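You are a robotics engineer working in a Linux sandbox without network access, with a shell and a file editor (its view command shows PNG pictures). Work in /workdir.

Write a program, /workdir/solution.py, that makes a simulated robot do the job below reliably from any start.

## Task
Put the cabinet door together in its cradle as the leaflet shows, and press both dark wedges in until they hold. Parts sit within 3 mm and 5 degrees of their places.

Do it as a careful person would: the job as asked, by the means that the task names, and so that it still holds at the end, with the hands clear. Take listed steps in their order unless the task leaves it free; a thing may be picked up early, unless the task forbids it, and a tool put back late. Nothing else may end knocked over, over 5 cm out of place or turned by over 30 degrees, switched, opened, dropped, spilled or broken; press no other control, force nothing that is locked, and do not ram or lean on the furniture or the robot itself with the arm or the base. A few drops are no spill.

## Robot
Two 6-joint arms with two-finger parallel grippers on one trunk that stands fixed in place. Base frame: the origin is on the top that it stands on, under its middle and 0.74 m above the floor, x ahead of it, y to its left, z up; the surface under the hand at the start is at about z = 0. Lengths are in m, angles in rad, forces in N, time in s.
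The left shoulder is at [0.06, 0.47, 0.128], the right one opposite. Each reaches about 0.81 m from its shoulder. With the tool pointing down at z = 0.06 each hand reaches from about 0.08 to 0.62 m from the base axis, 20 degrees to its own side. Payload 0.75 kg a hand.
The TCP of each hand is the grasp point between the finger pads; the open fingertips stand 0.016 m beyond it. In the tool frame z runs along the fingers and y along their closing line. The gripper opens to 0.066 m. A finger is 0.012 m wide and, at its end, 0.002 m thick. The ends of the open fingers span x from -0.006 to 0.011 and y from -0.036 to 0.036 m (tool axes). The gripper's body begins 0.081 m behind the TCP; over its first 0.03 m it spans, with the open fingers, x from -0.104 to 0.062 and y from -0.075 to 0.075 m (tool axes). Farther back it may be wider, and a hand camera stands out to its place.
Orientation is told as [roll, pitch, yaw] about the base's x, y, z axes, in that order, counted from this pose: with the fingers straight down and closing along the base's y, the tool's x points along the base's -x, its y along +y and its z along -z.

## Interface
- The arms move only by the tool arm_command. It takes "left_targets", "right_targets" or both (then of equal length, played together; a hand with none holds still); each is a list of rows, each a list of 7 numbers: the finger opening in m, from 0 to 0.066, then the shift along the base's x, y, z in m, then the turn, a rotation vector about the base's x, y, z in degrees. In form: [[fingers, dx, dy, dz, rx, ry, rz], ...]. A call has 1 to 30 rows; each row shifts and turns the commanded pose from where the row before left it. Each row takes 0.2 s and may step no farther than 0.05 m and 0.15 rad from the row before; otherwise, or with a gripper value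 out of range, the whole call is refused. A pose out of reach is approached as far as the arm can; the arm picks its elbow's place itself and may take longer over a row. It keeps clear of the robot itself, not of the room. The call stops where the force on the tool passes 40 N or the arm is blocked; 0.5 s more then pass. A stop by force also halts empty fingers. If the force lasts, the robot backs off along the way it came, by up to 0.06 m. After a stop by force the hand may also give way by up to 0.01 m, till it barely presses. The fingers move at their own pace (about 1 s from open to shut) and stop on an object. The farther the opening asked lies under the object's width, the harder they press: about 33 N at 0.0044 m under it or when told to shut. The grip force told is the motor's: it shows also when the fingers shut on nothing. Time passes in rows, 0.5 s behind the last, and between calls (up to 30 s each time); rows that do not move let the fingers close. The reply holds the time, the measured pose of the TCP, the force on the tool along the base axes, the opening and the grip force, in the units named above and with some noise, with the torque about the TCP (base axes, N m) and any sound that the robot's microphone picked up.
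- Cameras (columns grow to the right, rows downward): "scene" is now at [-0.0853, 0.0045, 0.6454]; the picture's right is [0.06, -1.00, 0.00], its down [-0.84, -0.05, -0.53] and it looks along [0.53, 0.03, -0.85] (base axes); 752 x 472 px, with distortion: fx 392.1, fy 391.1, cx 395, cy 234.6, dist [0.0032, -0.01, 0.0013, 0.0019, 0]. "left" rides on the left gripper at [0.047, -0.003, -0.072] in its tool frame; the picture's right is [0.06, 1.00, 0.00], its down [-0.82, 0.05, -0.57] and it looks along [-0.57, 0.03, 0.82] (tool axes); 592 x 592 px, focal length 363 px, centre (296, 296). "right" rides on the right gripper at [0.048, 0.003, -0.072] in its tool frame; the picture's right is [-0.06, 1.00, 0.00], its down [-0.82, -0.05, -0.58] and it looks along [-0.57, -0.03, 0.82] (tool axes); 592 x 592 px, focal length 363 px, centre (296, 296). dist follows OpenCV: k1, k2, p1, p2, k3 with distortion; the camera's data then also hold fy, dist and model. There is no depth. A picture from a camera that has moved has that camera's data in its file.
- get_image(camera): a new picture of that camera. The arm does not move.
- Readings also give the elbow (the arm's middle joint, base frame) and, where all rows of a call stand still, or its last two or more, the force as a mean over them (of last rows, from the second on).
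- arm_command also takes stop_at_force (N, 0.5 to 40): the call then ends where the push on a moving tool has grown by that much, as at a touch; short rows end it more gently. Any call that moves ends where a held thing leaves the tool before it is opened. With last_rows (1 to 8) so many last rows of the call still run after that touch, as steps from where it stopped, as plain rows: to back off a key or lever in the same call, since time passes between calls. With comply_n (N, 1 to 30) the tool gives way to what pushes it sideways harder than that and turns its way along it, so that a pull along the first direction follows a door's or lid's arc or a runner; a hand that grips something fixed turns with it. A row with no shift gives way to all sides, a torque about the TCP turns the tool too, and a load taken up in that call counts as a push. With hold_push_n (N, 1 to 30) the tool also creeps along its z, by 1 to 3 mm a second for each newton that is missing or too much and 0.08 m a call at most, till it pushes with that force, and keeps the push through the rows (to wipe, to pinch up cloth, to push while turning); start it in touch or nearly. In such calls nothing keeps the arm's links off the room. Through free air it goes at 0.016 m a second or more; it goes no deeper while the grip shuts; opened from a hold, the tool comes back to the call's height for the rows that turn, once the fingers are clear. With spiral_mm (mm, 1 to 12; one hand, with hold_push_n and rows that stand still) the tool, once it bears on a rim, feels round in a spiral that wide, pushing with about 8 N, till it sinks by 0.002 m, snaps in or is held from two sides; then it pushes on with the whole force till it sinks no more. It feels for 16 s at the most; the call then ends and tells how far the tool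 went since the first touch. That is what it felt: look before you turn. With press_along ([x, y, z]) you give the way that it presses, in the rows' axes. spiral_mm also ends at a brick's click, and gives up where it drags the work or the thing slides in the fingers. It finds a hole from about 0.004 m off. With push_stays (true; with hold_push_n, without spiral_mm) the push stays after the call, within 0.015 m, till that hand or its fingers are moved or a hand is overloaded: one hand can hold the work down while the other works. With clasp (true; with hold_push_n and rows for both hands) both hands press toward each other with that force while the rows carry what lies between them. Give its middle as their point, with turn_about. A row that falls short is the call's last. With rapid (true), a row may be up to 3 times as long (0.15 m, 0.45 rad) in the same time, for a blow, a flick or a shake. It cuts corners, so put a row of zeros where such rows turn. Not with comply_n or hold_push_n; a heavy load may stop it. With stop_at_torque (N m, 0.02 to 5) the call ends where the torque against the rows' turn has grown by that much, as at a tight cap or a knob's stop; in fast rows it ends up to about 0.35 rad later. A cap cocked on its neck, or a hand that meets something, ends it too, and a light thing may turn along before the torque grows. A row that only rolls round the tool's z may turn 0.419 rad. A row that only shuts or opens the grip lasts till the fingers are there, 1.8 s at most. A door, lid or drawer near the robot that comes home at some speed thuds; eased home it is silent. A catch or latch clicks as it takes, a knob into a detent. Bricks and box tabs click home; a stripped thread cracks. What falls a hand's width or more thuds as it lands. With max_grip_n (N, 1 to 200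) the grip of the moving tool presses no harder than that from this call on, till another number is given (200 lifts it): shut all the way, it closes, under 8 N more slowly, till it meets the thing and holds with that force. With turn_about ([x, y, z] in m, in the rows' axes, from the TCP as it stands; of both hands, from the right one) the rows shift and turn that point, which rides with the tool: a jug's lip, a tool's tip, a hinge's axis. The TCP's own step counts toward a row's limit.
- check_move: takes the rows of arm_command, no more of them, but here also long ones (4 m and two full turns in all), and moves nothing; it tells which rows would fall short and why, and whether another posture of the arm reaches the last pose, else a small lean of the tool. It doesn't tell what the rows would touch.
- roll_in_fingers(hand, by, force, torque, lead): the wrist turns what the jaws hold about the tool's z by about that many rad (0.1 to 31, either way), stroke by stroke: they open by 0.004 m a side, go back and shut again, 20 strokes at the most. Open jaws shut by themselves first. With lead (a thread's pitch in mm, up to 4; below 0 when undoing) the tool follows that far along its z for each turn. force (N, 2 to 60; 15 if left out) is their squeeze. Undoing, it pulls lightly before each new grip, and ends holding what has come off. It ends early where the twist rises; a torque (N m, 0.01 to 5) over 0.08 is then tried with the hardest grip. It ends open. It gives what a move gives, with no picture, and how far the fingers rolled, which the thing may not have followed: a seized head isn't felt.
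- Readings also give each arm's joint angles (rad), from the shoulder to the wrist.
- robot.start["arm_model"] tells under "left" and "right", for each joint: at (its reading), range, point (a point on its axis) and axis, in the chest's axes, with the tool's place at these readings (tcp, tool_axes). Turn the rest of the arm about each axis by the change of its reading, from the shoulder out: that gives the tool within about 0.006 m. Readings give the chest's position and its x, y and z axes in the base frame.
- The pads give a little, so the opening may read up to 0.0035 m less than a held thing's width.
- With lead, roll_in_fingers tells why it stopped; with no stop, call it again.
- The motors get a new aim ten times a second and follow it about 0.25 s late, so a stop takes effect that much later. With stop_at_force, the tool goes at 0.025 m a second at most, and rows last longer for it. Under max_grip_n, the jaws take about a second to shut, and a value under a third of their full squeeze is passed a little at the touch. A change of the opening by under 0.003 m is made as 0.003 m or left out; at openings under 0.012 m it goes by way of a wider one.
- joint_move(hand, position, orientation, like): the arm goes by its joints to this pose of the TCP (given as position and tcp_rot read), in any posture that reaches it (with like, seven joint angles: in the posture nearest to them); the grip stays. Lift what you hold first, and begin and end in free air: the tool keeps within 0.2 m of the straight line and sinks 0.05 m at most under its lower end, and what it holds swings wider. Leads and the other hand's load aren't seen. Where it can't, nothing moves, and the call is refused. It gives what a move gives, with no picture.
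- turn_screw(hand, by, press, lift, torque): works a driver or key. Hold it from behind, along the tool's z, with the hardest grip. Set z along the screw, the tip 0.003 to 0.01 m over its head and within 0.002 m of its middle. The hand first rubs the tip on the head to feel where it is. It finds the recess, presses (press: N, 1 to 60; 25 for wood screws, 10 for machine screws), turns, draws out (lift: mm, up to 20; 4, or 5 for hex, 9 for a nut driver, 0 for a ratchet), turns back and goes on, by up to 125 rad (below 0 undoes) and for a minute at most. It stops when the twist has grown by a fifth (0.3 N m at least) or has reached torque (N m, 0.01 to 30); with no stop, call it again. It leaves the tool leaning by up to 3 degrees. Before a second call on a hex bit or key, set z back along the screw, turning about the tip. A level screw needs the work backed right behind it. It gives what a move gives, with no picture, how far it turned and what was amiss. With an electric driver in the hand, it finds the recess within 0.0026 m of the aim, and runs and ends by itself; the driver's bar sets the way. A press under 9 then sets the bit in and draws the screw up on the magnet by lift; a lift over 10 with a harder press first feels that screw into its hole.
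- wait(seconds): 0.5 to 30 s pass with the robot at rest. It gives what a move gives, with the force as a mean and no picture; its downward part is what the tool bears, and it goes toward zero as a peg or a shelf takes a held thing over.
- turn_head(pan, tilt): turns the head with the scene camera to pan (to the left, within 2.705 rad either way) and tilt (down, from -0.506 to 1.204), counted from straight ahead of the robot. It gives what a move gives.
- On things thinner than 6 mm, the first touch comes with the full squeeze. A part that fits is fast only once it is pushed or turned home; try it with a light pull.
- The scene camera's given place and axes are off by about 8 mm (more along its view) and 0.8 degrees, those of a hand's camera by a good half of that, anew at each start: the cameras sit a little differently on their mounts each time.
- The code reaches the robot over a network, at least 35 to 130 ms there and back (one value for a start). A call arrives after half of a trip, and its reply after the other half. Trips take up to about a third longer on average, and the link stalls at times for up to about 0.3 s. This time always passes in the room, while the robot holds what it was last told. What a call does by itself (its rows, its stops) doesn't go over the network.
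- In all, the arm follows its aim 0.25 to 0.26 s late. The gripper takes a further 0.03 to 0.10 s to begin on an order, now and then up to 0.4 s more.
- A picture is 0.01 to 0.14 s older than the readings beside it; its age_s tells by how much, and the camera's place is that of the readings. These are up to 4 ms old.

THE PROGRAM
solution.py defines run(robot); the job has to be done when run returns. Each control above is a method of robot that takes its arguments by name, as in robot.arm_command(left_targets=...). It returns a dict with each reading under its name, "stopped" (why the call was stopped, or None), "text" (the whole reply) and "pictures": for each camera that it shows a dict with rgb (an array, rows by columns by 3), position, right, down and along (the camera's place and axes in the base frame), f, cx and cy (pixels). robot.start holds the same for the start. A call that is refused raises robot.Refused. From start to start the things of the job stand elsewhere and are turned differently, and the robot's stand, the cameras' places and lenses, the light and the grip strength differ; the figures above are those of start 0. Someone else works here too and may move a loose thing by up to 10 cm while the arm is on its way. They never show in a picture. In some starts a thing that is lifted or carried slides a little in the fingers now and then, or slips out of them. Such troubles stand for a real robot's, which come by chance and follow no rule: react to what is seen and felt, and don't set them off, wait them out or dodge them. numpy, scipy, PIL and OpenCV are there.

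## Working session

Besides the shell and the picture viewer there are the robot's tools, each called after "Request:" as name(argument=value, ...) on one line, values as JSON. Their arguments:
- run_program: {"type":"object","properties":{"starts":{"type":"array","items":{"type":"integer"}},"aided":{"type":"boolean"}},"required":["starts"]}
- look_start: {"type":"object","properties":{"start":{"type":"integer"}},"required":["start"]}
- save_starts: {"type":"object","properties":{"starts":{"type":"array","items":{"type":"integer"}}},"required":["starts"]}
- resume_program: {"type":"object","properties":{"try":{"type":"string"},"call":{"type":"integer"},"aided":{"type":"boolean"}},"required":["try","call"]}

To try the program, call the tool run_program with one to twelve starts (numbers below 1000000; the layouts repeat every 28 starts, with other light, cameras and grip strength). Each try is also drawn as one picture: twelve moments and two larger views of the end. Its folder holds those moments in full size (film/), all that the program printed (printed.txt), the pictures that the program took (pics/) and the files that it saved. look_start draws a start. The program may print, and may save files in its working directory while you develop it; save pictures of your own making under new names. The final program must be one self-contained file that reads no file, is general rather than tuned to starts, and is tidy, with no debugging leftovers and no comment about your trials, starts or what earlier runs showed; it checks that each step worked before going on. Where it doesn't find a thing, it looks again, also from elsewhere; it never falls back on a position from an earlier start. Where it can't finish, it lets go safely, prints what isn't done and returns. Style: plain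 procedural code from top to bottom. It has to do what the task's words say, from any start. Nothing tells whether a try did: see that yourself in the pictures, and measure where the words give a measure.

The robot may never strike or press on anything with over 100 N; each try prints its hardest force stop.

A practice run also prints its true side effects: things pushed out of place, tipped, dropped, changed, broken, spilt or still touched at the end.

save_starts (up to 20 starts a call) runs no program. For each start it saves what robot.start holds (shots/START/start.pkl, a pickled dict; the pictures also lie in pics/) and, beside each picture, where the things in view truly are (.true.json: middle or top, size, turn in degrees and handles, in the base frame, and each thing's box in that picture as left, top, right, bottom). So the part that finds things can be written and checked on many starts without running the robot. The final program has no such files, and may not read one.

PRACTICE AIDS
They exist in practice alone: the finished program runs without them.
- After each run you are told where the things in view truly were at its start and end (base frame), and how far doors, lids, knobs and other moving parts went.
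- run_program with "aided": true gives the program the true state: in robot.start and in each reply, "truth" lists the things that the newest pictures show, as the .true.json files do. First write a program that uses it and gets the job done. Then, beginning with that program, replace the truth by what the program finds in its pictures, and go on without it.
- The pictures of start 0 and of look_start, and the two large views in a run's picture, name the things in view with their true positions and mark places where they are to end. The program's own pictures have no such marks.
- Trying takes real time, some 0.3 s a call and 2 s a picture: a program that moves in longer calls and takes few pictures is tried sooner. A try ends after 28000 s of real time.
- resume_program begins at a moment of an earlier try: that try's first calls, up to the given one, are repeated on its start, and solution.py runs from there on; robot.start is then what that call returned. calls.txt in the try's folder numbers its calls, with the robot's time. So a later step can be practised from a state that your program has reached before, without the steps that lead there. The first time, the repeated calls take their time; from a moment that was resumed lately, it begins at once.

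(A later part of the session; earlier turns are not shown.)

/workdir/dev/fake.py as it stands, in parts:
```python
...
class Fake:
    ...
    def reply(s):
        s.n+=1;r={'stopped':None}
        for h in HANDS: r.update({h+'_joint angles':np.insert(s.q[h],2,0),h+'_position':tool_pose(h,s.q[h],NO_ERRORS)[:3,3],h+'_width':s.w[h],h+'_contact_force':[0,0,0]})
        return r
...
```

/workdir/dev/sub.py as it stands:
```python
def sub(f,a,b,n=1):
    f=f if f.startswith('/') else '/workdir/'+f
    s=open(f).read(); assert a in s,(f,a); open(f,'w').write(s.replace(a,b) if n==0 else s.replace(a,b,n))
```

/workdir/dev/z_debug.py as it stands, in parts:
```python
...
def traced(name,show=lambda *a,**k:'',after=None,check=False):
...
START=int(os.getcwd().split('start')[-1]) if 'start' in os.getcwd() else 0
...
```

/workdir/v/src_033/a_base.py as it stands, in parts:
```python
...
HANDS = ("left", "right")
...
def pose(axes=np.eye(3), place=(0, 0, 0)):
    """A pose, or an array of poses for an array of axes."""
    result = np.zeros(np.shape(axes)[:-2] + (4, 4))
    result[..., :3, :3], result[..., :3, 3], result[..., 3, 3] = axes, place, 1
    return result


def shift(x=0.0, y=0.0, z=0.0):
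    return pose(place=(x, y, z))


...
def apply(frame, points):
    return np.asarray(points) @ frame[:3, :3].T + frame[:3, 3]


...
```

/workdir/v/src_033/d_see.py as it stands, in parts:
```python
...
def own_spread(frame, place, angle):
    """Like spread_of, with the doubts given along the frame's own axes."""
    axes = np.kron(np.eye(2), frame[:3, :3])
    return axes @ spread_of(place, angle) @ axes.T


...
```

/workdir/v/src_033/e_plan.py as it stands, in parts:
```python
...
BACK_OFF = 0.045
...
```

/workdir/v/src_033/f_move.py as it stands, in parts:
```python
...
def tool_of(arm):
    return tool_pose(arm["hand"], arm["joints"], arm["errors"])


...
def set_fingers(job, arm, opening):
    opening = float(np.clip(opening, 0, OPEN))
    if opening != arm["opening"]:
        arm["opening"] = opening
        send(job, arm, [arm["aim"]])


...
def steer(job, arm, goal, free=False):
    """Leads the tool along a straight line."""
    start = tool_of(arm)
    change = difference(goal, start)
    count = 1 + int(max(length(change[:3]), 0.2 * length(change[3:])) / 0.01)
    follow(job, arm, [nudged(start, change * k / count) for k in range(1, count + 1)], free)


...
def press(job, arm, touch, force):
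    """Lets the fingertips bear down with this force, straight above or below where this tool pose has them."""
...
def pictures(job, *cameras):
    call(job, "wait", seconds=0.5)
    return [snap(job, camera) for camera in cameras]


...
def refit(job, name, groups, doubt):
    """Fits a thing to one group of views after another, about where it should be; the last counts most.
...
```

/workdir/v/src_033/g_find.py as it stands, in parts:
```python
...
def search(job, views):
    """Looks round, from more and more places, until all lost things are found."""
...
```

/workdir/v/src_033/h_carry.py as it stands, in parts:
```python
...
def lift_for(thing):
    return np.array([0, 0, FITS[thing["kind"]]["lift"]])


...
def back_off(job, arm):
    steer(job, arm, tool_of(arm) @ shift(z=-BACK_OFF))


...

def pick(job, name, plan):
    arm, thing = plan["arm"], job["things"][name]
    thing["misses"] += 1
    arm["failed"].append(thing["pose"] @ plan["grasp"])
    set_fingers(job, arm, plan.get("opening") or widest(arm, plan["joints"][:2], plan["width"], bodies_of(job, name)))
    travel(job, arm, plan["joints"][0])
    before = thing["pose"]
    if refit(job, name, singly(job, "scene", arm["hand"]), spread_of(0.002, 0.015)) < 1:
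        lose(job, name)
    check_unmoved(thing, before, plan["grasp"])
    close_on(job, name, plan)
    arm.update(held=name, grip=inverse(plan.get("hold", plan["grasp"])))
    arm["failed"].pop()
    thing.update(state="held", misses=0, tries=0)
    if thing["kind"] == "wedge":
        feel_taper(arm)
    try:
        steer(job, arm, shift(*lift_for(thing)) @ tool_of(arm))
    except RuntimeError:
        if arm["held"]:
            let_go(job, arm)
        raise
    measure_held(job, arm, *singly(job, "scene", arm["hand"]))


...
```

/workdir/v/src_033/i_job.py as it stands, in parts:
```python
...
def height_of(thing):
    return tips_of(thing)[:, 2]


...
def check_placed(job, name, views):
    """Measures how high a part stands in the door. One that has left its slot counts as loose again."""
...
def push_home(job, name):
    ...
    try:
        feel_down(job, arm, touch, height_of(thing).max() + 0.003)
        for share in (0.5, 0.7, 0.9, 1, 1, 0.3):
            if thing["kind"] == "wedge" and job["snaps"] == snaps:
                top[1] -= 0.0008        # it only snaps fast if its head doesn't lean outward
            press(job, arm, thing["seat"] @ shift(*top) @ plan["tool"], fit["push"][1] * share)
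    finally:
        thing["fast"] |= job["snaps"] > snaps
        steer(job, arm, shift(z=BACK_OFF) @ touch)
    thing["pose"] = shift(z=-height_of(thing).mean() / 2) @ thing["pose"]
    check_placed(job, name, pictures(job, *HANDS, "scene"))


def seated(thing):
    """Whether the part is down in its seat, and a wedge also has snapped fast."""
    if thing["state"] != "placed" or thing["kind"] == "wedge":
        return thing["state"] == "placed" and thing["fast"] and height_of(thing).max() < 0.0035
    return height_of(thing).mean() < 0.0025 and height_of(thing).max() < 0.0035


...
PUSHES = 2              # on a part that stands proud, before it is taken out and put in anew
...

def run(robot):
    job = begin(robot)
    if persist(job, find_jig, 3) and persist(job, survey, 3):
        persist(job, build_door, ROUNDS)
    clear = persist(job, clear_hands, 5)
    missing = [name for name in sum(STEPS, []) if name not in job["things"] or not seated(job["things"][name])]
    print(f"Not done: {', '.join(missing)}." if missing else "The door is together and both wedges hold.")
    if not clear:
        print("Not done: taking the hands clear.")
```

```bash
cd /workdir; python3 - <<'E'
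import glob,re,collections
hs=[]
for r in sorted(glob.glob('runs/0[2][2-7]_*/log.txt')):
    L=open(r).read().split('\n'); snap=False
    for i,l in enumerate(L):
        if 'TEXT' in l and 'snap' in l: snap=True; nxt=L[i+1].split()[2:4]; hs.append([r[5:-8],' '.join(nxt)])
        elif snap and 'refit wedge' in l:
            m=re.search(r'seat \[(\S+) (\S+) (\S+)\|',l); hs[-1].append(float(m.group(3))); hs[-1].append(l.split()[5]); snap=False
import numpy as np
z=np.array([h[2] for h in hs if len(h)>2]); print(len(z),np.percentile(z,[0,2,10,50,90,98,100]))
print(collections.Counter(h[1] for h in hs)); print([h for h in hs if len(h)>2 and (abs(h[2])>2.5 or h[3]!='1')])
E
cat runs/033_start1{66,67,68,69,70,71,72,73,74,75,76}/printed.txt | sort | uniq -c
```

```text
104 [-0.3   -0.294  0.1    0.4    0.9    1.7    2.8  ]
Counter({'press [15]': 93, 'press [21]': 8, 'press [9]': 2, 'steer r': 1})
[['026_start151', 'press [15]', 2.8, '1']]
     11 The door is together and both wedges hold.
      1 Trouble: the fingers did not get hold of the end rail.
      1 Trouble: the left arm can't follow a straight line here.
      1 Trouble: the rail has shifted.
      2 Trouble: the upper stile slipped out of the hand.
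      2 Trouble: the wedge slipped out of the hand.
```

```bash
cd /workdir; grep -n "snaps\|\"fast\"\|fast=" src/*.py dev/fake.py dev/z_debug.py | cut -c1-200; cat dev/sub.py; cat dev/build.sh; sed -n 290,302p src/h_carry.py; grep -n "def own_spread" -A6 src/*.py
```

```text
src/f_move.py:30:    job["snaps"] += "snap" in str(reply.get("heard"))
src/g_find.py:13:           "snaps": 0, "scene": None, "table": {camera: [] for camera in ("scene", *HANDS)},
src/g_find.py:91:        thing.update(misses=0, moves=0, tries=0, pushes=0, puts=0, fast=False, tumbled=False)
src/g_find.py:149:            puzzling = thing["kind"] == "wedge" and thing["misses"] > 1 and not thing["fast"]
src/i_job.py:210:    touch, snaps = pose(thing["seat"][:3, :3], apply(thing["pose"], top)) @ plan["tool"], job["snaps"]
src/i_job.py:214:            if thing["kind"] == "wedge" and job["snaps"] == snaps:
src/i_job.py:215:                top[1] -= 0.0008        # it only snaps fast if its head doesn't lean outward
src/i_job.py:218:        thing["fast"] |= job["snaps"] > snaps
src/i_job.py:227:        return thing["state"] == "placed" and thing["fast"] and height_of(thing).max() < 0.0035
src/i_job.py:335:    tried_all = thing["state"] == "placed" and thing["pushes"] >= PUSHES and (thing["puts"] >= 4 or thing["fast"])
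dev/fake.py:71:def press(job,arm,p,f): job['snaps']+=1
dev/fake.py:126:        for t in job['things'].values(): t.update(tries=0,misses=0,moves=0,pushes=0,puts=0,fast=False,tumbled=False)
dev/z_debug.py:57:        job=pickle.load(open(RESUME,'rb'));job.setdefault('snaps',0);[a.setdefault('failed',[]) for a in job['arms'].values()];[t.setdefault(k,0) for t in job['things'].values() for 
def sub(f,a,b,n=1):
    f=f if f.startswith('/') else '/workdir/'+f
    s=open(f).read(); assert a in s,(f,a); open(f,'w').write(s.replace(a,b) if n==0 else s.replace(a,b,n))
#!/bin/bash
# build.sh            -> clean solution.py ; build.sh dbg [extra python line] -> with debug layer
cd /workdir
cat src/[a-z]_*.py > solution.py
if [ "$1" = dbg ]; then echo "" >> solution.py; echo "RESUME=None;RANDOM=0;WRONG={};TROUBLES=8;DROP={};STOP_AFTER=None;$2" >> solution.py; cat dev/z_debug.py >> solution.py; fi
python -c "import ast;ast.parse(open('solution.py').read())" && wc -l solution.py


def room_round(job, name, frames, margin):
    """For each of these poses of a part, its distance from the other things and the door to come, less the margin."""
    thing = job["things"][name]
    rim = load_balls(SHAPES[thing["kind"]], pose())
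    bodies = bodies_of(job, name) + door_to_come(job, thing["kind"]) + POLE + list(map(base_of, job["arms"].values()))
    return gaps_to(bodies, placed_balls(frames[:, :3, :3], frames[:, :3, 3], rim), rim[:, 3] + margin)


def prospect(job, name, frame):
    """What it would cost to take the part on to the door from this pose."""
    moved = {**job, "things": {**job["things"], name: {**job["things"][name], "pose": frame}}}
src/d_see.py:397:def own_spread(frame, place, angle):
src/d_see.py-398-    """Like spread_of, with the doubts given along the frame's own axes."""
src/d_see.py-399-    axes = np.kron(np.eye(2), frame[:3, :3])
src/d_see.py-400-    return axes @ spread_of(place, angle) @ axes.T
src/d_see.py-401-
src/d_see.py-402-
src/d_see.py-403-def find(views, shape, known, rng, upright=False):
```

```bash
cd /workdir; cat src/e_plan.py; sed -n 290,423p src/d_see.py
```

```text
# ---------------------------------------------------------------- room to move

# Balls that cover the arm, as x, y, z and radius in millimetres in each link's frame.
FINGER_BALLS = np.array([
    (3, 1, 15, 1.5), (7, 1, 15, 1.5), (0, 2.5, 8, 2.5), (9, 2.5, 8, 2.5), (-2, 4, 0, 3.7), (10, 4, 0, 3.7),
    (-5, 6, -10, 5.5), (12, 6, -10, 5.5), (-9, 8.5, -22, 7.5), (14, 8.5, -22, 7.5), (-13, 11, -35, 10),
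    (16, 11, -35, 10), (-14, 14, -50, 13), (15, 14, -50, 13), (-10, 15, -66, 13), (10, 15, -66, 13)]) / 1000
PALM_BALLS = np.array(
    [(x, y, -88, 16) for x in (-10, 10) for y in (-64, -42, -20, 0, 20, 42, 64)]
    + [(51, 0, -82, 15), (32, 0, -85, 9), (-8, 0, -118, 32), (-60, 0, -125, 24), (-85, 2, -120, 30),
       (-108, 2, -112, 28)]) / 1000
LINK_BALLS = {1: np.array([(0, 0, z, 28) for z in (120, 165, 210, 255)] + [(20, 0, 300, 45)]) / 1000,
              2: np.array([(0, 0, z, r) for z, r in ((0, 52), (50, 50), (95, 40), (135, 28), (170, 28),
                                                     (205, 38), (245, 38))]) / 1000,
              4: np.array([(0, 0, 0, 42), (0, 0, 40, 32)]) / 1000}
LEVERS = np.array([0.6, 0.6, 0.5, 0.25, 0.3, 0.15])
PARKED = np.array([0.0, -0.6, 1.6, 0.0, 1.9, 0.0])
ROOM = 0.022


def hand_balls(opening):
    finger = FINGER_BALLS + [0, opening / 2, 0, 0]
    return np.vstack([finger, finger * [1, -1, 1, 1], PALM_BALLS])


def gaps_to(bodies, centres, radii):
    """For each row of balls, their least distance from the bodies; at most about ROOM."""
    points, sizes = centres.reshape(-1, 3), np.broadcast_to(radii, centres.shape[:-1]).ravel()
    gaps = np.full(len(points), ROOM + 0.01)
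    for shape, frame in bodies:
        local = (points - frame[:3, 3]) @ frame[:3, :3]
        near = np.nonzero(np.maximum(shape["low"] - local, local - shape["high"]).max(1) - sizes < gaps)[0]
        if len(near):
            local = local[near]
            outside = np.maximum(shape["boxes"][:, 0] - local[:, None], local[:, None] - shape["boxes"][:, 1])
            to_box = np.linalg.norm(np.maximum(outside, 0), axis=2) + np.minimum(outside.max(2), 0)
            planes = shape["planes"]
            to_planes = (np.tensordot(local, planes[..., :3], (1, 2)) + planes[..., 3]).max(2)
            gaps[near] = np.minimum(gaps[near], np.maximum(to_box, to_planes).min(1) - sizes[near])
    return gaps.reshape(centres.shape[:-1]).min(-1)


def placed_balls(axes, origin, balls):
    return balls[:, :3] @ np.swapaxes(axes, -1, -2) + origin[..., None, :]


def room_for(arm, joints, bodies, opening, load=None, floor=0.0):
    """The least clearance of the arm and its load, from the bodies and from itself, in each posture."""
    axes, origins = links(arm["hand"], np.reshape(joints, (-1, 6)), arm["errors"])
    own = hand_balls(opening) if load is None else np.vstack([hand_balls(opening), load])
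    hand = placed_balls(axes[5], origins[5], own)
    limbs = np.concatenate([placed_balls(axes[k], origins[k], balls) for k, balls in LINK_BALLS.items()], 1)
    sizes = np.vstack(list(LINK_BALLS.values()))[:, 3]
    outer, outer_sizes = np.concatenate([hand, limbs[:, 5:]], 1), np.r_[own[:, 3], sizes[5:]]
    trunk = POLE + [(SHAPES["head"], pose()), (SHAPES["foot"], pose())]
    inner = np.linalg.norm(hand[:, :, None] - limbs[:, None, :-2], axis=3) - own[:, 3, None] - sizes[:-2]
    return np.min([gaps_to(bodies + trunk, outer, outer_sizes), gaps_to(bodies, limbs[:, :5], sizes[:5]),
                   gaps_to([base_of(arm)], outer, outer_sizes + 0.012),
                   (outer[..., 2] - outer_sizes).min(1) - floor, inner.min((1, 2)) + 0.015], 0)


def load_balls(shape, grip):
    points = apply(grip, np.vstack([shape["skin"][:70], shape["points"][::len(shape["points"]) // 40 + 1]]))
    return np.c_[points, np.full(len(points), 0.002)]


def outreach(joints):
    """How far the wrist is ahead of the waist's axis. Near that axis the robot may choose to swing the waist round."""
    return (UPPER_ARM[0] * np.cos(joints[..., 1]) + UPPER_ARM[2] * np.sin(joints[..., 1])
            + FOREARM * np.sin(joints[..., 1] + joints[..., 2]))


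def route(start, goal, room, spare, rng):
    """Postures that lead from start to goal with room to spare, or None. room(postures) tells the clearance."""
    ends = np.array([start, goal])
    at_ends = np.minimum(room(ends), spare) - 0.002
    lowest = np.r_[LOWEST[:2], 0.75, LOWEST[3:]]        # the elbow stays well bent

    def passable(one, two):
        path = np.linspace(one, two, 2 + int(np.abs(two - one) @ LEVERS / 0.025))
        if outreach(path).min() < min(0.08, outreach(ends).min() - 0.001):
            return False
        need = np.minimum((at_ends + 3.6 * spare * np.abs(path[:, None] - ends) @ LEVERS).min(1), spare)
        return all((room(path[part]) >= need[part]).all() for part in (np.s_[2::5], np.s_[:]) if len(path[part]))

    trees, path = [[(start, None)], [(goal, None)]], [start, goal] if passable(start, goal) else None
    for attempt in range(900):
        if path:
            break
        grown, other = trees[attempt % 2], trees[1 - attempt % 2]
        aim = rng.uniform(np.maximum(ends.min(0) - 0.9, lowest), np.minimum(ends.max(0) + 0.9, HIGHEST))
        if attempt % 6 < 2:
            aim = grown[rng.integers(len(grown))][0] - rng.uniform(0, 0.4, 6) * [0, 1, 1, 0, 0, 0]
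        parent = min(grown, key=lambda node: length((node[0] - aim) * LEVERS))
        stride = min(1.0, rng.uniform(0.04, 0.3) / (length((aim - parent[0]) * LEVERS) + 1e-9))
        node = (np.clip(parent[0] + stride * (aim - parent[0]), np.minimum(lowest, parent[0]), HIGHEST), parent)
        if not passable(parent[0], node[0]):
            continue
        grown.append(node)
        twin = min(other, key=lambda near: length((near[0] - node[0]) * LEVERS))
        if passable(node[0], twin[0]):
            path = []
            for branch in (twin, node) if attempt % 2 else (node, twin):
                path.reverse()
                while branch:
                    path.append(branch[0])
                    branch = branch[1]
    if not path:
        return None
    short, at = [], 0
    while at < len(path) - 1:
        at = next(k for k in range(len(path) - 1, at, -1) if k == at + 1 or passable(path[at], path[k]))
        short.append(path[at])
    return short


def strain(joints):
    """A cost for postures near a stretched or folded elbow, a straight wrist or a joint's end."""
    return (4 * np.maximum(np.abs(joints[..., 2] - 1.6) - 0.85, 0) + 4 * np.maximum(0.45 - np.abs(joints[..., 4]), 0)
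            + 2 * np.maximum(0.25 - np.minimum(joints - LOWEST, HIGHEST - joints), 0).sum(-1)
            + 0.05 * np.abs(joints[..., 3]))


def reachable(arm, tools):
    """For chains of tool poses (chains, poses, 4, 4): which of them the arm can follow, its joints, their strain."""
    joints = postures(arm["hand"], tools, arm["errors"])
    smooth = (np.abs(np.diff(joints, axis=2)) < 0.9).all((2, 3)) & np.isfinite(joints).all((2, 3))
    smooth &= ((np.abs(joints[..., 4]) > 0.15) & (joints[..., 2] > 0.6) & (outreach(joints) > 0.08)).all(2)
    way, chain = np.nonzero(smooth)
    return chain, joints[way, chain], strain(joints[way, chain]).max(1, initial=0)


# ---------------------------------------------------------------- grasps

PINCH = np.array([0.003, 0.0, 0.008])       # the middle of the pads, in the tool's frame
FINGERTIP = np.array([0.005, 0.0, 0.017])
BACK_OFF = 0.045
SLACK = 0.01            # how much wider than a part the fingers must be able to open

# Per kind: the axis that the fingers close along, the width there, and the places to pinch, in millimetres.
PINCHES = {
    "rail": [(0, 20, [(0, y, z) for y in (-12, 0, 12) for z in range(-48, 49, 16)]),
             (1, 45, [(x, 0, z) for x in (-4, 0, 4) for z in range(-48, 49, 16)]),
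             (1, 27, [(x, 0, z) for x in (-1.5, 1.5) for z in (-76, 76)])],
    "panel": [(0, 16, [(0, y, z) for y in (-20, -10, 0, 10, 20) for z in range(-28, 29, 14)])],
    "upper stile": [(0, 20, [(0, y, z) for y in (-24, -12, 0, 12, 24) for z in (-12, 0, 8, 14, 18)]),
                    (2, 45, [(x, y, 0) for x in (-1, 1) for y in (-20, -8, 8, 20)])],
    "wedge": [(0, 7.4, [(0, y, z) for y in (-6, -3, 0, 3, 6) for z in (-14, 0, 8, 14, 17, 19)]),
              (1, 9.5, [(x, 0, z) for x in (-6.5, 0, 6.5) for z in (-12, 2, 14)])],
}
OFF_CENTRE = {"rail": 6, "panel": 15, "upper stile": 30, "wedge": 6}        # cost for each metre
HALF_TURNS = [pose(), turn(z=np.pi), turn(y=np.pi), turn(x=np.pi)]
SYMMETRIES = {"rail": HALF_TURNS, "middle rail": HALF_TURNS, "end rail": HALF_TURNS[::2], "panel": HALF_TURNS,
              "upper stile": HALF_TURNS[:2], "wedge": HALF_TURNS[:2]}


def make_grasps(kind):
    """Tool poses in the part's frame that hold it, with their widths and a cost for an unsure hold."""
    tools, widths, costs = [], [], []
    shape = SHAPES[kind]
    for axis, width, pinches in PINCHES[kind]:
        closing, first = np.eye(3)[axis], np.eye(3)[(axis + 1) % 3]
        for pinch in np.array(pinches) / 1000:
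            for angle in np.radians(np.arange(0, 360, 7.5 if kind == "wedge" else 15)):
                along = rotation(closing * angle) @ first
                shallow = max(0.0, 0.008 - np.delete(shape["high"] - np.abs(pinch), axis).min())
                for line in (closing, -closing):
                    axes = np.array([np.cross(line, along), line, along]).T
                    tools.append(pose(axes, pinch - axes @ PINCH))
                    widths.append(width / 1000)
                    costs.append(length(pinch[:2] if kind == "upper stile" else pinch)
                                 * OFF_CENTRE[kind] + 100 * shallow + (width == 27))
    tools, widths, costs = np.array(tools), np.array(widths), np.array(costs)
    clear = np.zeros(len(tools), bool)
    for width in np.unique(widths):
        balls, these = hand_balls(width + SLACK), tools[widths == width]
        clear[widths == width] = gaps_to([(shape, pose())], placed_balls(these[:, :3, :3], these[:, :3, 3], balls),
                                         balls[:, 3]) > 0.0032
    return tools[clear], widths[clear], costs[clear]


GRASPS = {kind: make_grasps(kind) for kind in PINCHES}
GRASPS["end rail"] = GRASPS["middle rail"] = GRASPS["rail"]


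def hands_apart(tools, width, tool, other_width):
    """Clearance between hands at these poses and one more hand, as the first come in and shut and it lets go."""
    gaps = []
    for back, slack, other_back, other_slack in ((BACK_OFF, 0.016, 0, 0), (0.02, 0.016, 0, 0), (0, 0.016, 0, 0),
                                                 (0, 0, 0, 0), (0, 0, 0, 0.012), (0, 0, 0.02, 0.012)):
        moved, balls = tools @ shift(z=-back), hand_balls(min(OPEN, width + slack))
        gaps.append(gaps_to(hand_bodies(tool @ shift(z=-other_back), other_width + other_slack),
                            placed_balls(moved[:, :3, :3], moved[:, :3, 3], balls), balls[:, 3]))
    return np.min(gaps, 0)

    match = off_colour(view, image, material) <= 0
    light = np.log(image + 4).mean(2) - view["table"].mean()
    if material in (GREY, PAPER):
        match &= (light > 0.1) == (material == PAPER)
    coarse = np.mgrid[2:view["size"][0]:4, 2:view["size"][1]:4].T
    eye, rays = view["pose"][:3, 3], rays_of(view, coarse.reshape(-1, 2))
    margin = np.array([0.09, 0.04]) * (material == BROWN)
    ground = on_table(eye - rays * eye[2] / np.minimum(rays[:, 2:], -1e-6), margin).reshape(coarse.shape[:2])
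    ground = cv2.resize(np.uint8(ground), image.shape[1::-1], interpolation=cv2.INTER_NEAREST) > 0
    alike = (RED, BROWN, PAPER) if material in (RED, BROWN) else (material, PAPER)
    same = [body for body in known if body[0]["material"] in alike]
    result = np.where(bare, -2.0, 0.3 if material in (GREY, PAPER) else -0.5).astype(np.float32)
    result[silhouette(view, known)] = 0
    result[match] = ((ground | (material == PAPER)) & ~silhouette(view, same))[match]
    if material == BROWN:
        dark = (result == 1) & (light > -1.8) & (light < 0.05)
        patches = cv2.morphologyEx(np.uint8(dark), cv2.MORPH_OPEN, np.ones((3, 3)))
        result[match & (cv2.dilate(patches, np.ones((3, 3))) == 0)] = 0
        result[in_recess(view, [body for body in known if body[0]["material"] == WOOD], result == 1)] = 0
    result[silhouette(view, view["robot"])] = 0
    result[[0, -1]] = result[:, [0, -1]] = 0
    return result


def votes(views, maps, points):
    """Each view's evidence for these points."""
    result = []
    for view, found in zip(views, maps):
        seen = (points - view["pose"][:3, 3].astype(np.float32)) @ view["pose"][:3, :3].astype(np.float32)
        pixels = seen[..., :2] * (view["focus"] / np.maximum(seen[..., 2:], 1e-3)) + (view["centre"] + 0.5)
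        pixels = np.clip(pixels, 0, view["size"] - 1).astype(np.int32)
        result.append(found[pixels[..., 1], pixels[..., 0]])
    return np.array(result)


def agreement(ballots):
    return ballots.sum(0) / ((ballots != 0).sum(0) + 0.15 * len(ballots))


def resting(shape, frames, known):
    """Which of these poses of a small thing lie on the table or on a known body, and not inside one."""
    points = shape["points"][::4] @ np.swapaxes(frames[:, :3, :3], 1, 2) + frames[:, None, :3, 3]
    lowest = points[..., 2].min(1)
    result = (np.minimum(gaps_to(known, points, 0.0), lowest) < 0.004) & (lowest > -0.004)
    for body, frame in known:
        local = apply(inverse(frame), frames[:, :3, 3])
        result &= ~((local > body["low"]) & (local < body["high"])).all(1) | (body["material"] == PAPER)
    return result & on_table(frames[:, :3, 3], 0.03)


def likely_poses(views, shape, known, upright, count, rng):
    """Different poses in which the shape fills the unexplained patches of its colour."""
    maps = [evidence(view, shape["material"], known) for view in views]
    seeds = []
    for view, found in zip(views, maps):
        pixels = np.argwhere(found == 1)[:, ::-1]
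        rays = rays_of(view, pixels[rng.permutation(len(pixels))[:2000]])
        rays = rays[rays[:, 2] < -0.1]
        heights = rng.uniform(0.003, 0.03, len(rays)) * rng.choice([1, 1, 1, 3, 8], len(rays))
        seeds.append(view["pose"][:3, 3] + rays * ((heights - view["pose"][2, 3]) / rays[:, 2])[:, None])
    seeds = np.vstack(seeds).astype(np.float32)
    seeds = seeds[on_table(seeds)]
    seeds = seeds[agreement(votes(views, maps, seeds)) > 0.5]
    if not len(seeds):
        return []
    size = shape["high"] - shape["low"]
    corners = np.vstack(shape["solids"])
    rests = [np.eye(3)] if upright else [rotation((0, np.pi / 2, 0)), rotation((np.pi / 2, 0, 0)), np.eye(3)]
    rests = np.array([rest for rest in rests if upright or np.abs(rest[2] @ size) < 0.15])
    total = 4000
    leans = (rng.random((total, 1)) < 0.4) & (not upright)
    swivel = 1.2 if shape["material"] == PAPER else np.pi / (1 + upright)
    axes = (Rotation.from_rotvec(rng.normal(size=(total, 3)) * [0.2, 0.2, 0] * leans).as_matrix()
            @ about(2, rng.uniform(-1, 1, total) * swivel) @ rests[rng.integers(len(rests), size=total)])
    places = seeds[rng.integers(len(seeds), size=total)] - np.einsum(
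        "nij,nj->ni", axes, shape["skin"][rng.integers(len(shape["skin"]), size=total)] * 0.6)
    places[:, 2] *= (rng.random(total) < 0.4) & (not upright)
    family = np.arange(total)
    rounds = 16
    for step, keep, samples in zip(np.geomspace(1, 0.08, rounds), np.geomspace(100, 16, rounds).astype(int),
                                   np.geomspace(30, 120, rounds).astype(int)):
        places[:, 2] = np.maximum(places[:, 2], -(axes[:, 2] @ corners.T).min(1))
        points = np.vstack([shape["skin"][:samples], shape["halo"][:samples]])
        ballots = votes(views, maps, (points @ np.swapaxes(axes, 1, 2) + places[:, None]).astype(np.float32))
        score = agreement(ballots[..., :samples]).mean(1) + 0.4 * (ballots[..., samples:].min(0) < 0).mean(1)
        score -= ~(resting(shape, pose(axes, places), known) if shape["material"] == BROWN else on_table(places))
        order = np.argsort(-score)
        chosen = []
        for index in order[np.sort(np.unique(family[order], return_index=True)[1])]:
            alike = np.abs(np.einsum("nij,ij->nj", axes[chosen], axes[index])).min(1, initial=1) > 0.96
            if not (alike & (np.linalg.norm(places[chosen] - places[index], axis=1) < 0.1 * size.max())).any():
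                chosen.append(index)
            if len(chosen) == keep:
                break
        best = [(pose(axes[index], places[index]), score[index]) for index in chosen[:count]]
        family = np.repeat(np.arange(len(chosen)), 20)
        axes, places = axes[chosen][family], places[chosen][family]
        change = rng.normal(size=(len(family), 6)) * step * (rng.random((len(family), 6)) < 0.45)
        change[::20] = 0
        slide = np.einsum("nij,nj->ni", axes, change[:, :3] * (0.15 * size + 0.008))
        spin = np.einsum("nij,nj->ni", axes, change[:, 3:] * 0.03 / (np.sqrt(size @ size - size ** 2) + 0.04))
        level = (rng.random(len(family)) < 0.4) | upright
        slide[level, 2] = spin[level, :2] = 0
        axes, places = Rotation.from_rotvec(spin).as_matrix() @ axes, places + slide
    return best


def own_spread(frame, place, angle):
    """Like spread_of, with the doubts given along the frame's own axes."""
    axes = np.kron(np.eye(2), frame[:3, :3])
    return axes @ spread_of(place, angle) @ axes.T


def find(views, shape, known, rng, upright=False):
    """The best fit of the shape to the things in these views that are not yet known, or None."""
    size = shape["high"] - shape["low"]
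    lever = np.sqrt(size @ size - size ** 2)
    best = None
    for frame, score in likely_poses(views, shape, known, upright, 6, rng):
        chosen = clearest(views, (shape, frame), known, 4)
        if score < 0.2 or (best and best["support"] > 0.55 and score < best["score"] - 0.15) or not chosen:
            continue
        for share in (1, 0.5):
            doubt = own_spread(frame, share * (0.004 + 0.03 * size), share * 0.012 / (lever + 0.02))
            found = fit_body(chosen, shape, known, frame, doubt, rng)
            frame = found["pose"]
        if shape["material"] == BROWN and not resting(shape, frame[None], known)[0]:
            found["support"] /= 2
        found.update(score=score, merit=found["support"] + found["worth"] + score)
        if not best or found["merit"] > best["merit"]:
            best = found
    return best
```

```bash
cd /workdir; cat > /tmp/e.py <<'E'
exec(open('/workdir/dev/sub.py').read())
sub('src/f_move.py','''    job["snaps"] += "snap" in str(reply.get("heard"))
''','''    if job["pressed"] and "snap" in str(reply.get("heard")):
        job["pressed"].update(fast=True, pose=job["pressed"]["seat"])
''')
sub('src/g_find.py','"snaps": 0, "scene": None','"pressed": None, "scene": None')
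sub('src/g_find.py','''thing["misses"] > 1 and not thing["fast"]''','''thing["misses"] > 1''')
sub('src/i_job.py','''    touch, snaps = pose(thing["seat"][:3, :3], apply(thing["pose"], top)) @ plan["tool"], job["snaps"]
''','''    touch, job["pressed"] = pose(thing["seat"][:3, :3], apply(thing["pose"], top)) @ plan["tool"], thing
''')
sub('src/i_job.py','''and job["snaps"] == snaps:''','''and not thing["fast"]:''')
sub('src/i_job.py','''        thing["fast"] |= job["snaps"] > snaps
        steer(job, arm, shift(z=BACK_OFF) @ touch)
    thing["pose"] = shift(z=-height_of(thing).mean() / 2) @ thing["pose"]
    check_placed(job, name, pictures(job, *HANDS, "scene"))
''','''        steer(job, arm, shift(z=BACK_OFF) @ touch)
    if not thing["fast"]:
        thing["pose"] = shift(z=-height_of(thing).mean() / 2) @ thing["pose"]
        check_placed(job, name, pictures(job, *HANDS, "scene"))
''')
sub('src/i_job.py','''    tried_all = thing["state"] == "placed" and thing["pushes"] >= PUSHES and (thing["puts"] >= 4 or thing["fast"])
    return not seated(thing) and not tried_all
''','''    tried_all = thing["state"] == "placed" and thing["pushes"] >= PUSHES and thing["puts"] >= 4
    return not (seated(thing) or thing["fast"] or tried_all)
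''')
sub('src/h_carry.py','''def pick(job, name, plan):
''','''def comes_free(job, arm):
    """Tries a pressed wedge with a light pull. If the stile comes along, the wedge holds and is left where it was."""
    tool, wedge, stile = tool_of(arm), job["things"][arm["held"]], job["things"]["upper stile"]
    steer(job, arm, shift(z=0.012) @ tool)
    doubt = own_spread(stile["seat"], np.array([0.001, 0.001, 0.004]), np.array([0.02, 0.005, 0.005]))
    seen = refit(job, "upper stile", [pictures(job, arm["hand"], "scene")], doubt) > 0
    stays, stile["pose"] = seen and height_of(stile).max() < 0.005, stile["seat"]
    if not stays:
        steer(job, arm, shift(z=-0.002) @ tool)
        arm["held"] = None
        wedge.update(state="placed", fast=seen, pose=tool @ arm["grip"])
        set_fingers(job, arm, arm["width"] + 0.016)
        back_off(job, arm)
    return stays


def pick(job, name, plan):
''')
sub('src/h_carry.py','''    try:
        steer(job, arm, shift(*lift_for(thing)) @ tool_of(arm))
''','''    lifted = shift(*lift_for(thing)) @ tool_of(arm)
    try:
        if thing["kind"] == "wedge" and thing["pushes"] and not comes_free(job, arm):
            return
        steer(job, arm, lifted)
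''')
sub('dev/fake.py',"def press(job,arm,p,f): job['snaps']+=1","def press(job,arm,p,f): job['pressed'].update(fast=job['pressed']['kind']=='wedge',pose=job['pressed']['seat'])")
sub('dev/z_debug.py',"job.setdefault('snaps',0)","job.setdefault('pressed',None)")
sub('dev/z_debug.py',"def run(robot):","""traced('comes_free',after=lambda r,*a:r)
if START in DEAF:
    _call=call
    def call(job,control,**a):
        p=job['pressed']
        if p and p is job['things'].get(DEAF[START]): job['pressed']=None
        return _call(job,control,**a)
def run(robot):""")
sub('dev/build.sh','RESUME=None;','RESUME=None;DEAF={};')
E
python3 /tmp/e.py; grep -n "snaps" src/*.py dev/fake.py; sed -n '/^def push_home/,/^# ---/p' src/i_job.py; cat dev/fk.sh; dev/fk.sh "0 2" "9 10"
```

```text
src/i_job.py:215:                top[1] -= 0.0008        # it only snaps fast if its head doesn't lean outward
def push_home(job, name):
    """Presses on the top of a placed part, on the side that stands higher, with the shut fingertips."""
    thing = job["things"][name]
    fit = FITS[thing["kind"]]
    side = np.sign(fit["tips"][height_of(thing).argmax()][1])
    top = np.r_[0, fit["push"][0] * side, SHAPES[thing["kind"]]["high"][2]]
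    thing["pushes"] += 1
    plan = cheapest(touches(job, name, pose(thing["seat"][:3, :3], apply(thing["pose"], top)), np.zeros(3), STEEP))
    if not plan:
        raise RuntimeError(f"the {thing['kind']} can't be reached from above")
    arm, watcher = plan["arm"], job["arms"][OTHER[plan["arm"]["hand"]]]
    park(job, watcher)
    set_fingers(job, arm, 0)
    travel(job, arm, plan["joints"][0])
    swept = [body for at in plan["joints"] for body in arm_bodies(arm, at)]
    views = watch(job, watcher, name, thing["pose"], [top], swept)
    check_placed(job, name, views + pictures(job, arm["hand"], "scene"))
    touch, job["pressed"] = pose(thing["seat"][:3, :3], apply(thing["pose"], top)) @ plan["tool"], thing
    try:
        feel_down(job, arm, touch, height_of(thing).max() + 0.003)
        for share in (0.5, 0.7, 0.9, 1, 1, 0.3):
            if thing["kind"] == "wedge" and not thing["fast"]:
                top[1] -= 0.0008        # it only snaps fast if its head doesn't lean outward
            press(job, arm, thing["seat"] @ shift(*top) @ plan["tool"], fit["push"][1] * share)
    finally:
        steer(job, arm, shift(z=BACK_OFF) @ touch)
    if not thing["fast"]:
        thing["pose"] = shift(z=-height_of(thing).mean() / 2) @ thing["pose"]
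        check_placed(job, name, pictures(job, *HANDS, "scene"))


def seated(thing):
    """Whether the part is down in its seat, and a wedge also has snapped fast."""
    if thing["state"] != "placed" or thing["kind"] == "wedge":
        return thing["state"] == "placed" and thing["fast"] and height_of(thing).max() < 0.0035
    return height_of(thing).mean() < 0.0025 and height_of(thing).max() < 0.0035


# ---------------------------------------------------------------- the job
#!/bin/bash
# fk.sh "a b c" "d e f"
cd /workdir; export OMP_NUM_THREADS=1 OPENBLAS_NUM_THREADS=1
(timeout 570 python dev/fake.py $1 > v/f1.txt 2>&1 &  timeout 570 python dev/fake.py $2 > v/f2.txt 2>&1; wait); cat v/f1.txt v/f2.txt | sed -E 's/\| cpu ([0-9]+).*/|\1/; s/ 14 pen-?0.00//; s/ -?0\.[0-9][0-9] ([0-9.]+)\]/ \1]/g' | cut -c1-330 | tail -n 45
0 [0.315 0.03 ] L(0.1) [end 0.1] L(0.5) [mid 0.1] L(1.9) <14 R> [end 0.0] R(0.5) [pan 0.2] v14 R(1.7) <12 L> [pan 0.0] v8 L(0.0) [upp 0.0] R(0.3) [wed 0.0] v6 L(1.0) [wed 0.0] v4 R(0.3) [wed 0.0] v6 |41
2 [0.315 0.03 ] L(0.5) [end 0.1] L(0.4) [mid 0.1] L(1.9) <20 R> [end 0.1] R(0.5) [pan 0.2] v14 R(1.7) <13 L> [pan 0.0] v4 L(0.0) [upp 0.0] R(0.3) [wed 0.0] v6 L(1.0) [wed 0.0] v4 R(0.3) [wed 0.0] v6 |46
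9 [0.315 0.03 ] 14 pen-3.23 L(0.1) [mid 0.1] L(0.6) <18 R> [end 0.0] L(0.6) <11 R> <13 L> [end 0.0] R(0.5) [pan 0.2] v14 R(1.7) <13 L> [pan 0.0] v4 L(0.0) [upp 0.0] R(0.3) [wed 0.0] v6 L(1.0) [wed 0.0] v4 R(0.3) [wed 0.0] v6 |45
10 [0.215 0.03 ] 14 pen-0.13 R(0.0) {down upper stile [ 0.38 -0.2   0.02]} L(0.1) <16 R> [end 0.0] L(0.5) <11 R> [mid 0.0] L(0.5) <15 R> [end 0.5] R(0.4) [pan 0.1] v6 R(1.7) <13 L> [pan 0.0] v6 R(0.0) [upp 0.0] R(0.3) [wed 0.0] v6 L(0.9) [wed 0.0] v4 R(0.3) [wed 0.0] v6 |55
```

```bash
cd /workdir; dev/build.sh dbg "TROUBLES=16;DEAF={178:'wedge 1',179:'wedge 2'}"
```

```text
2748 solution.py
```

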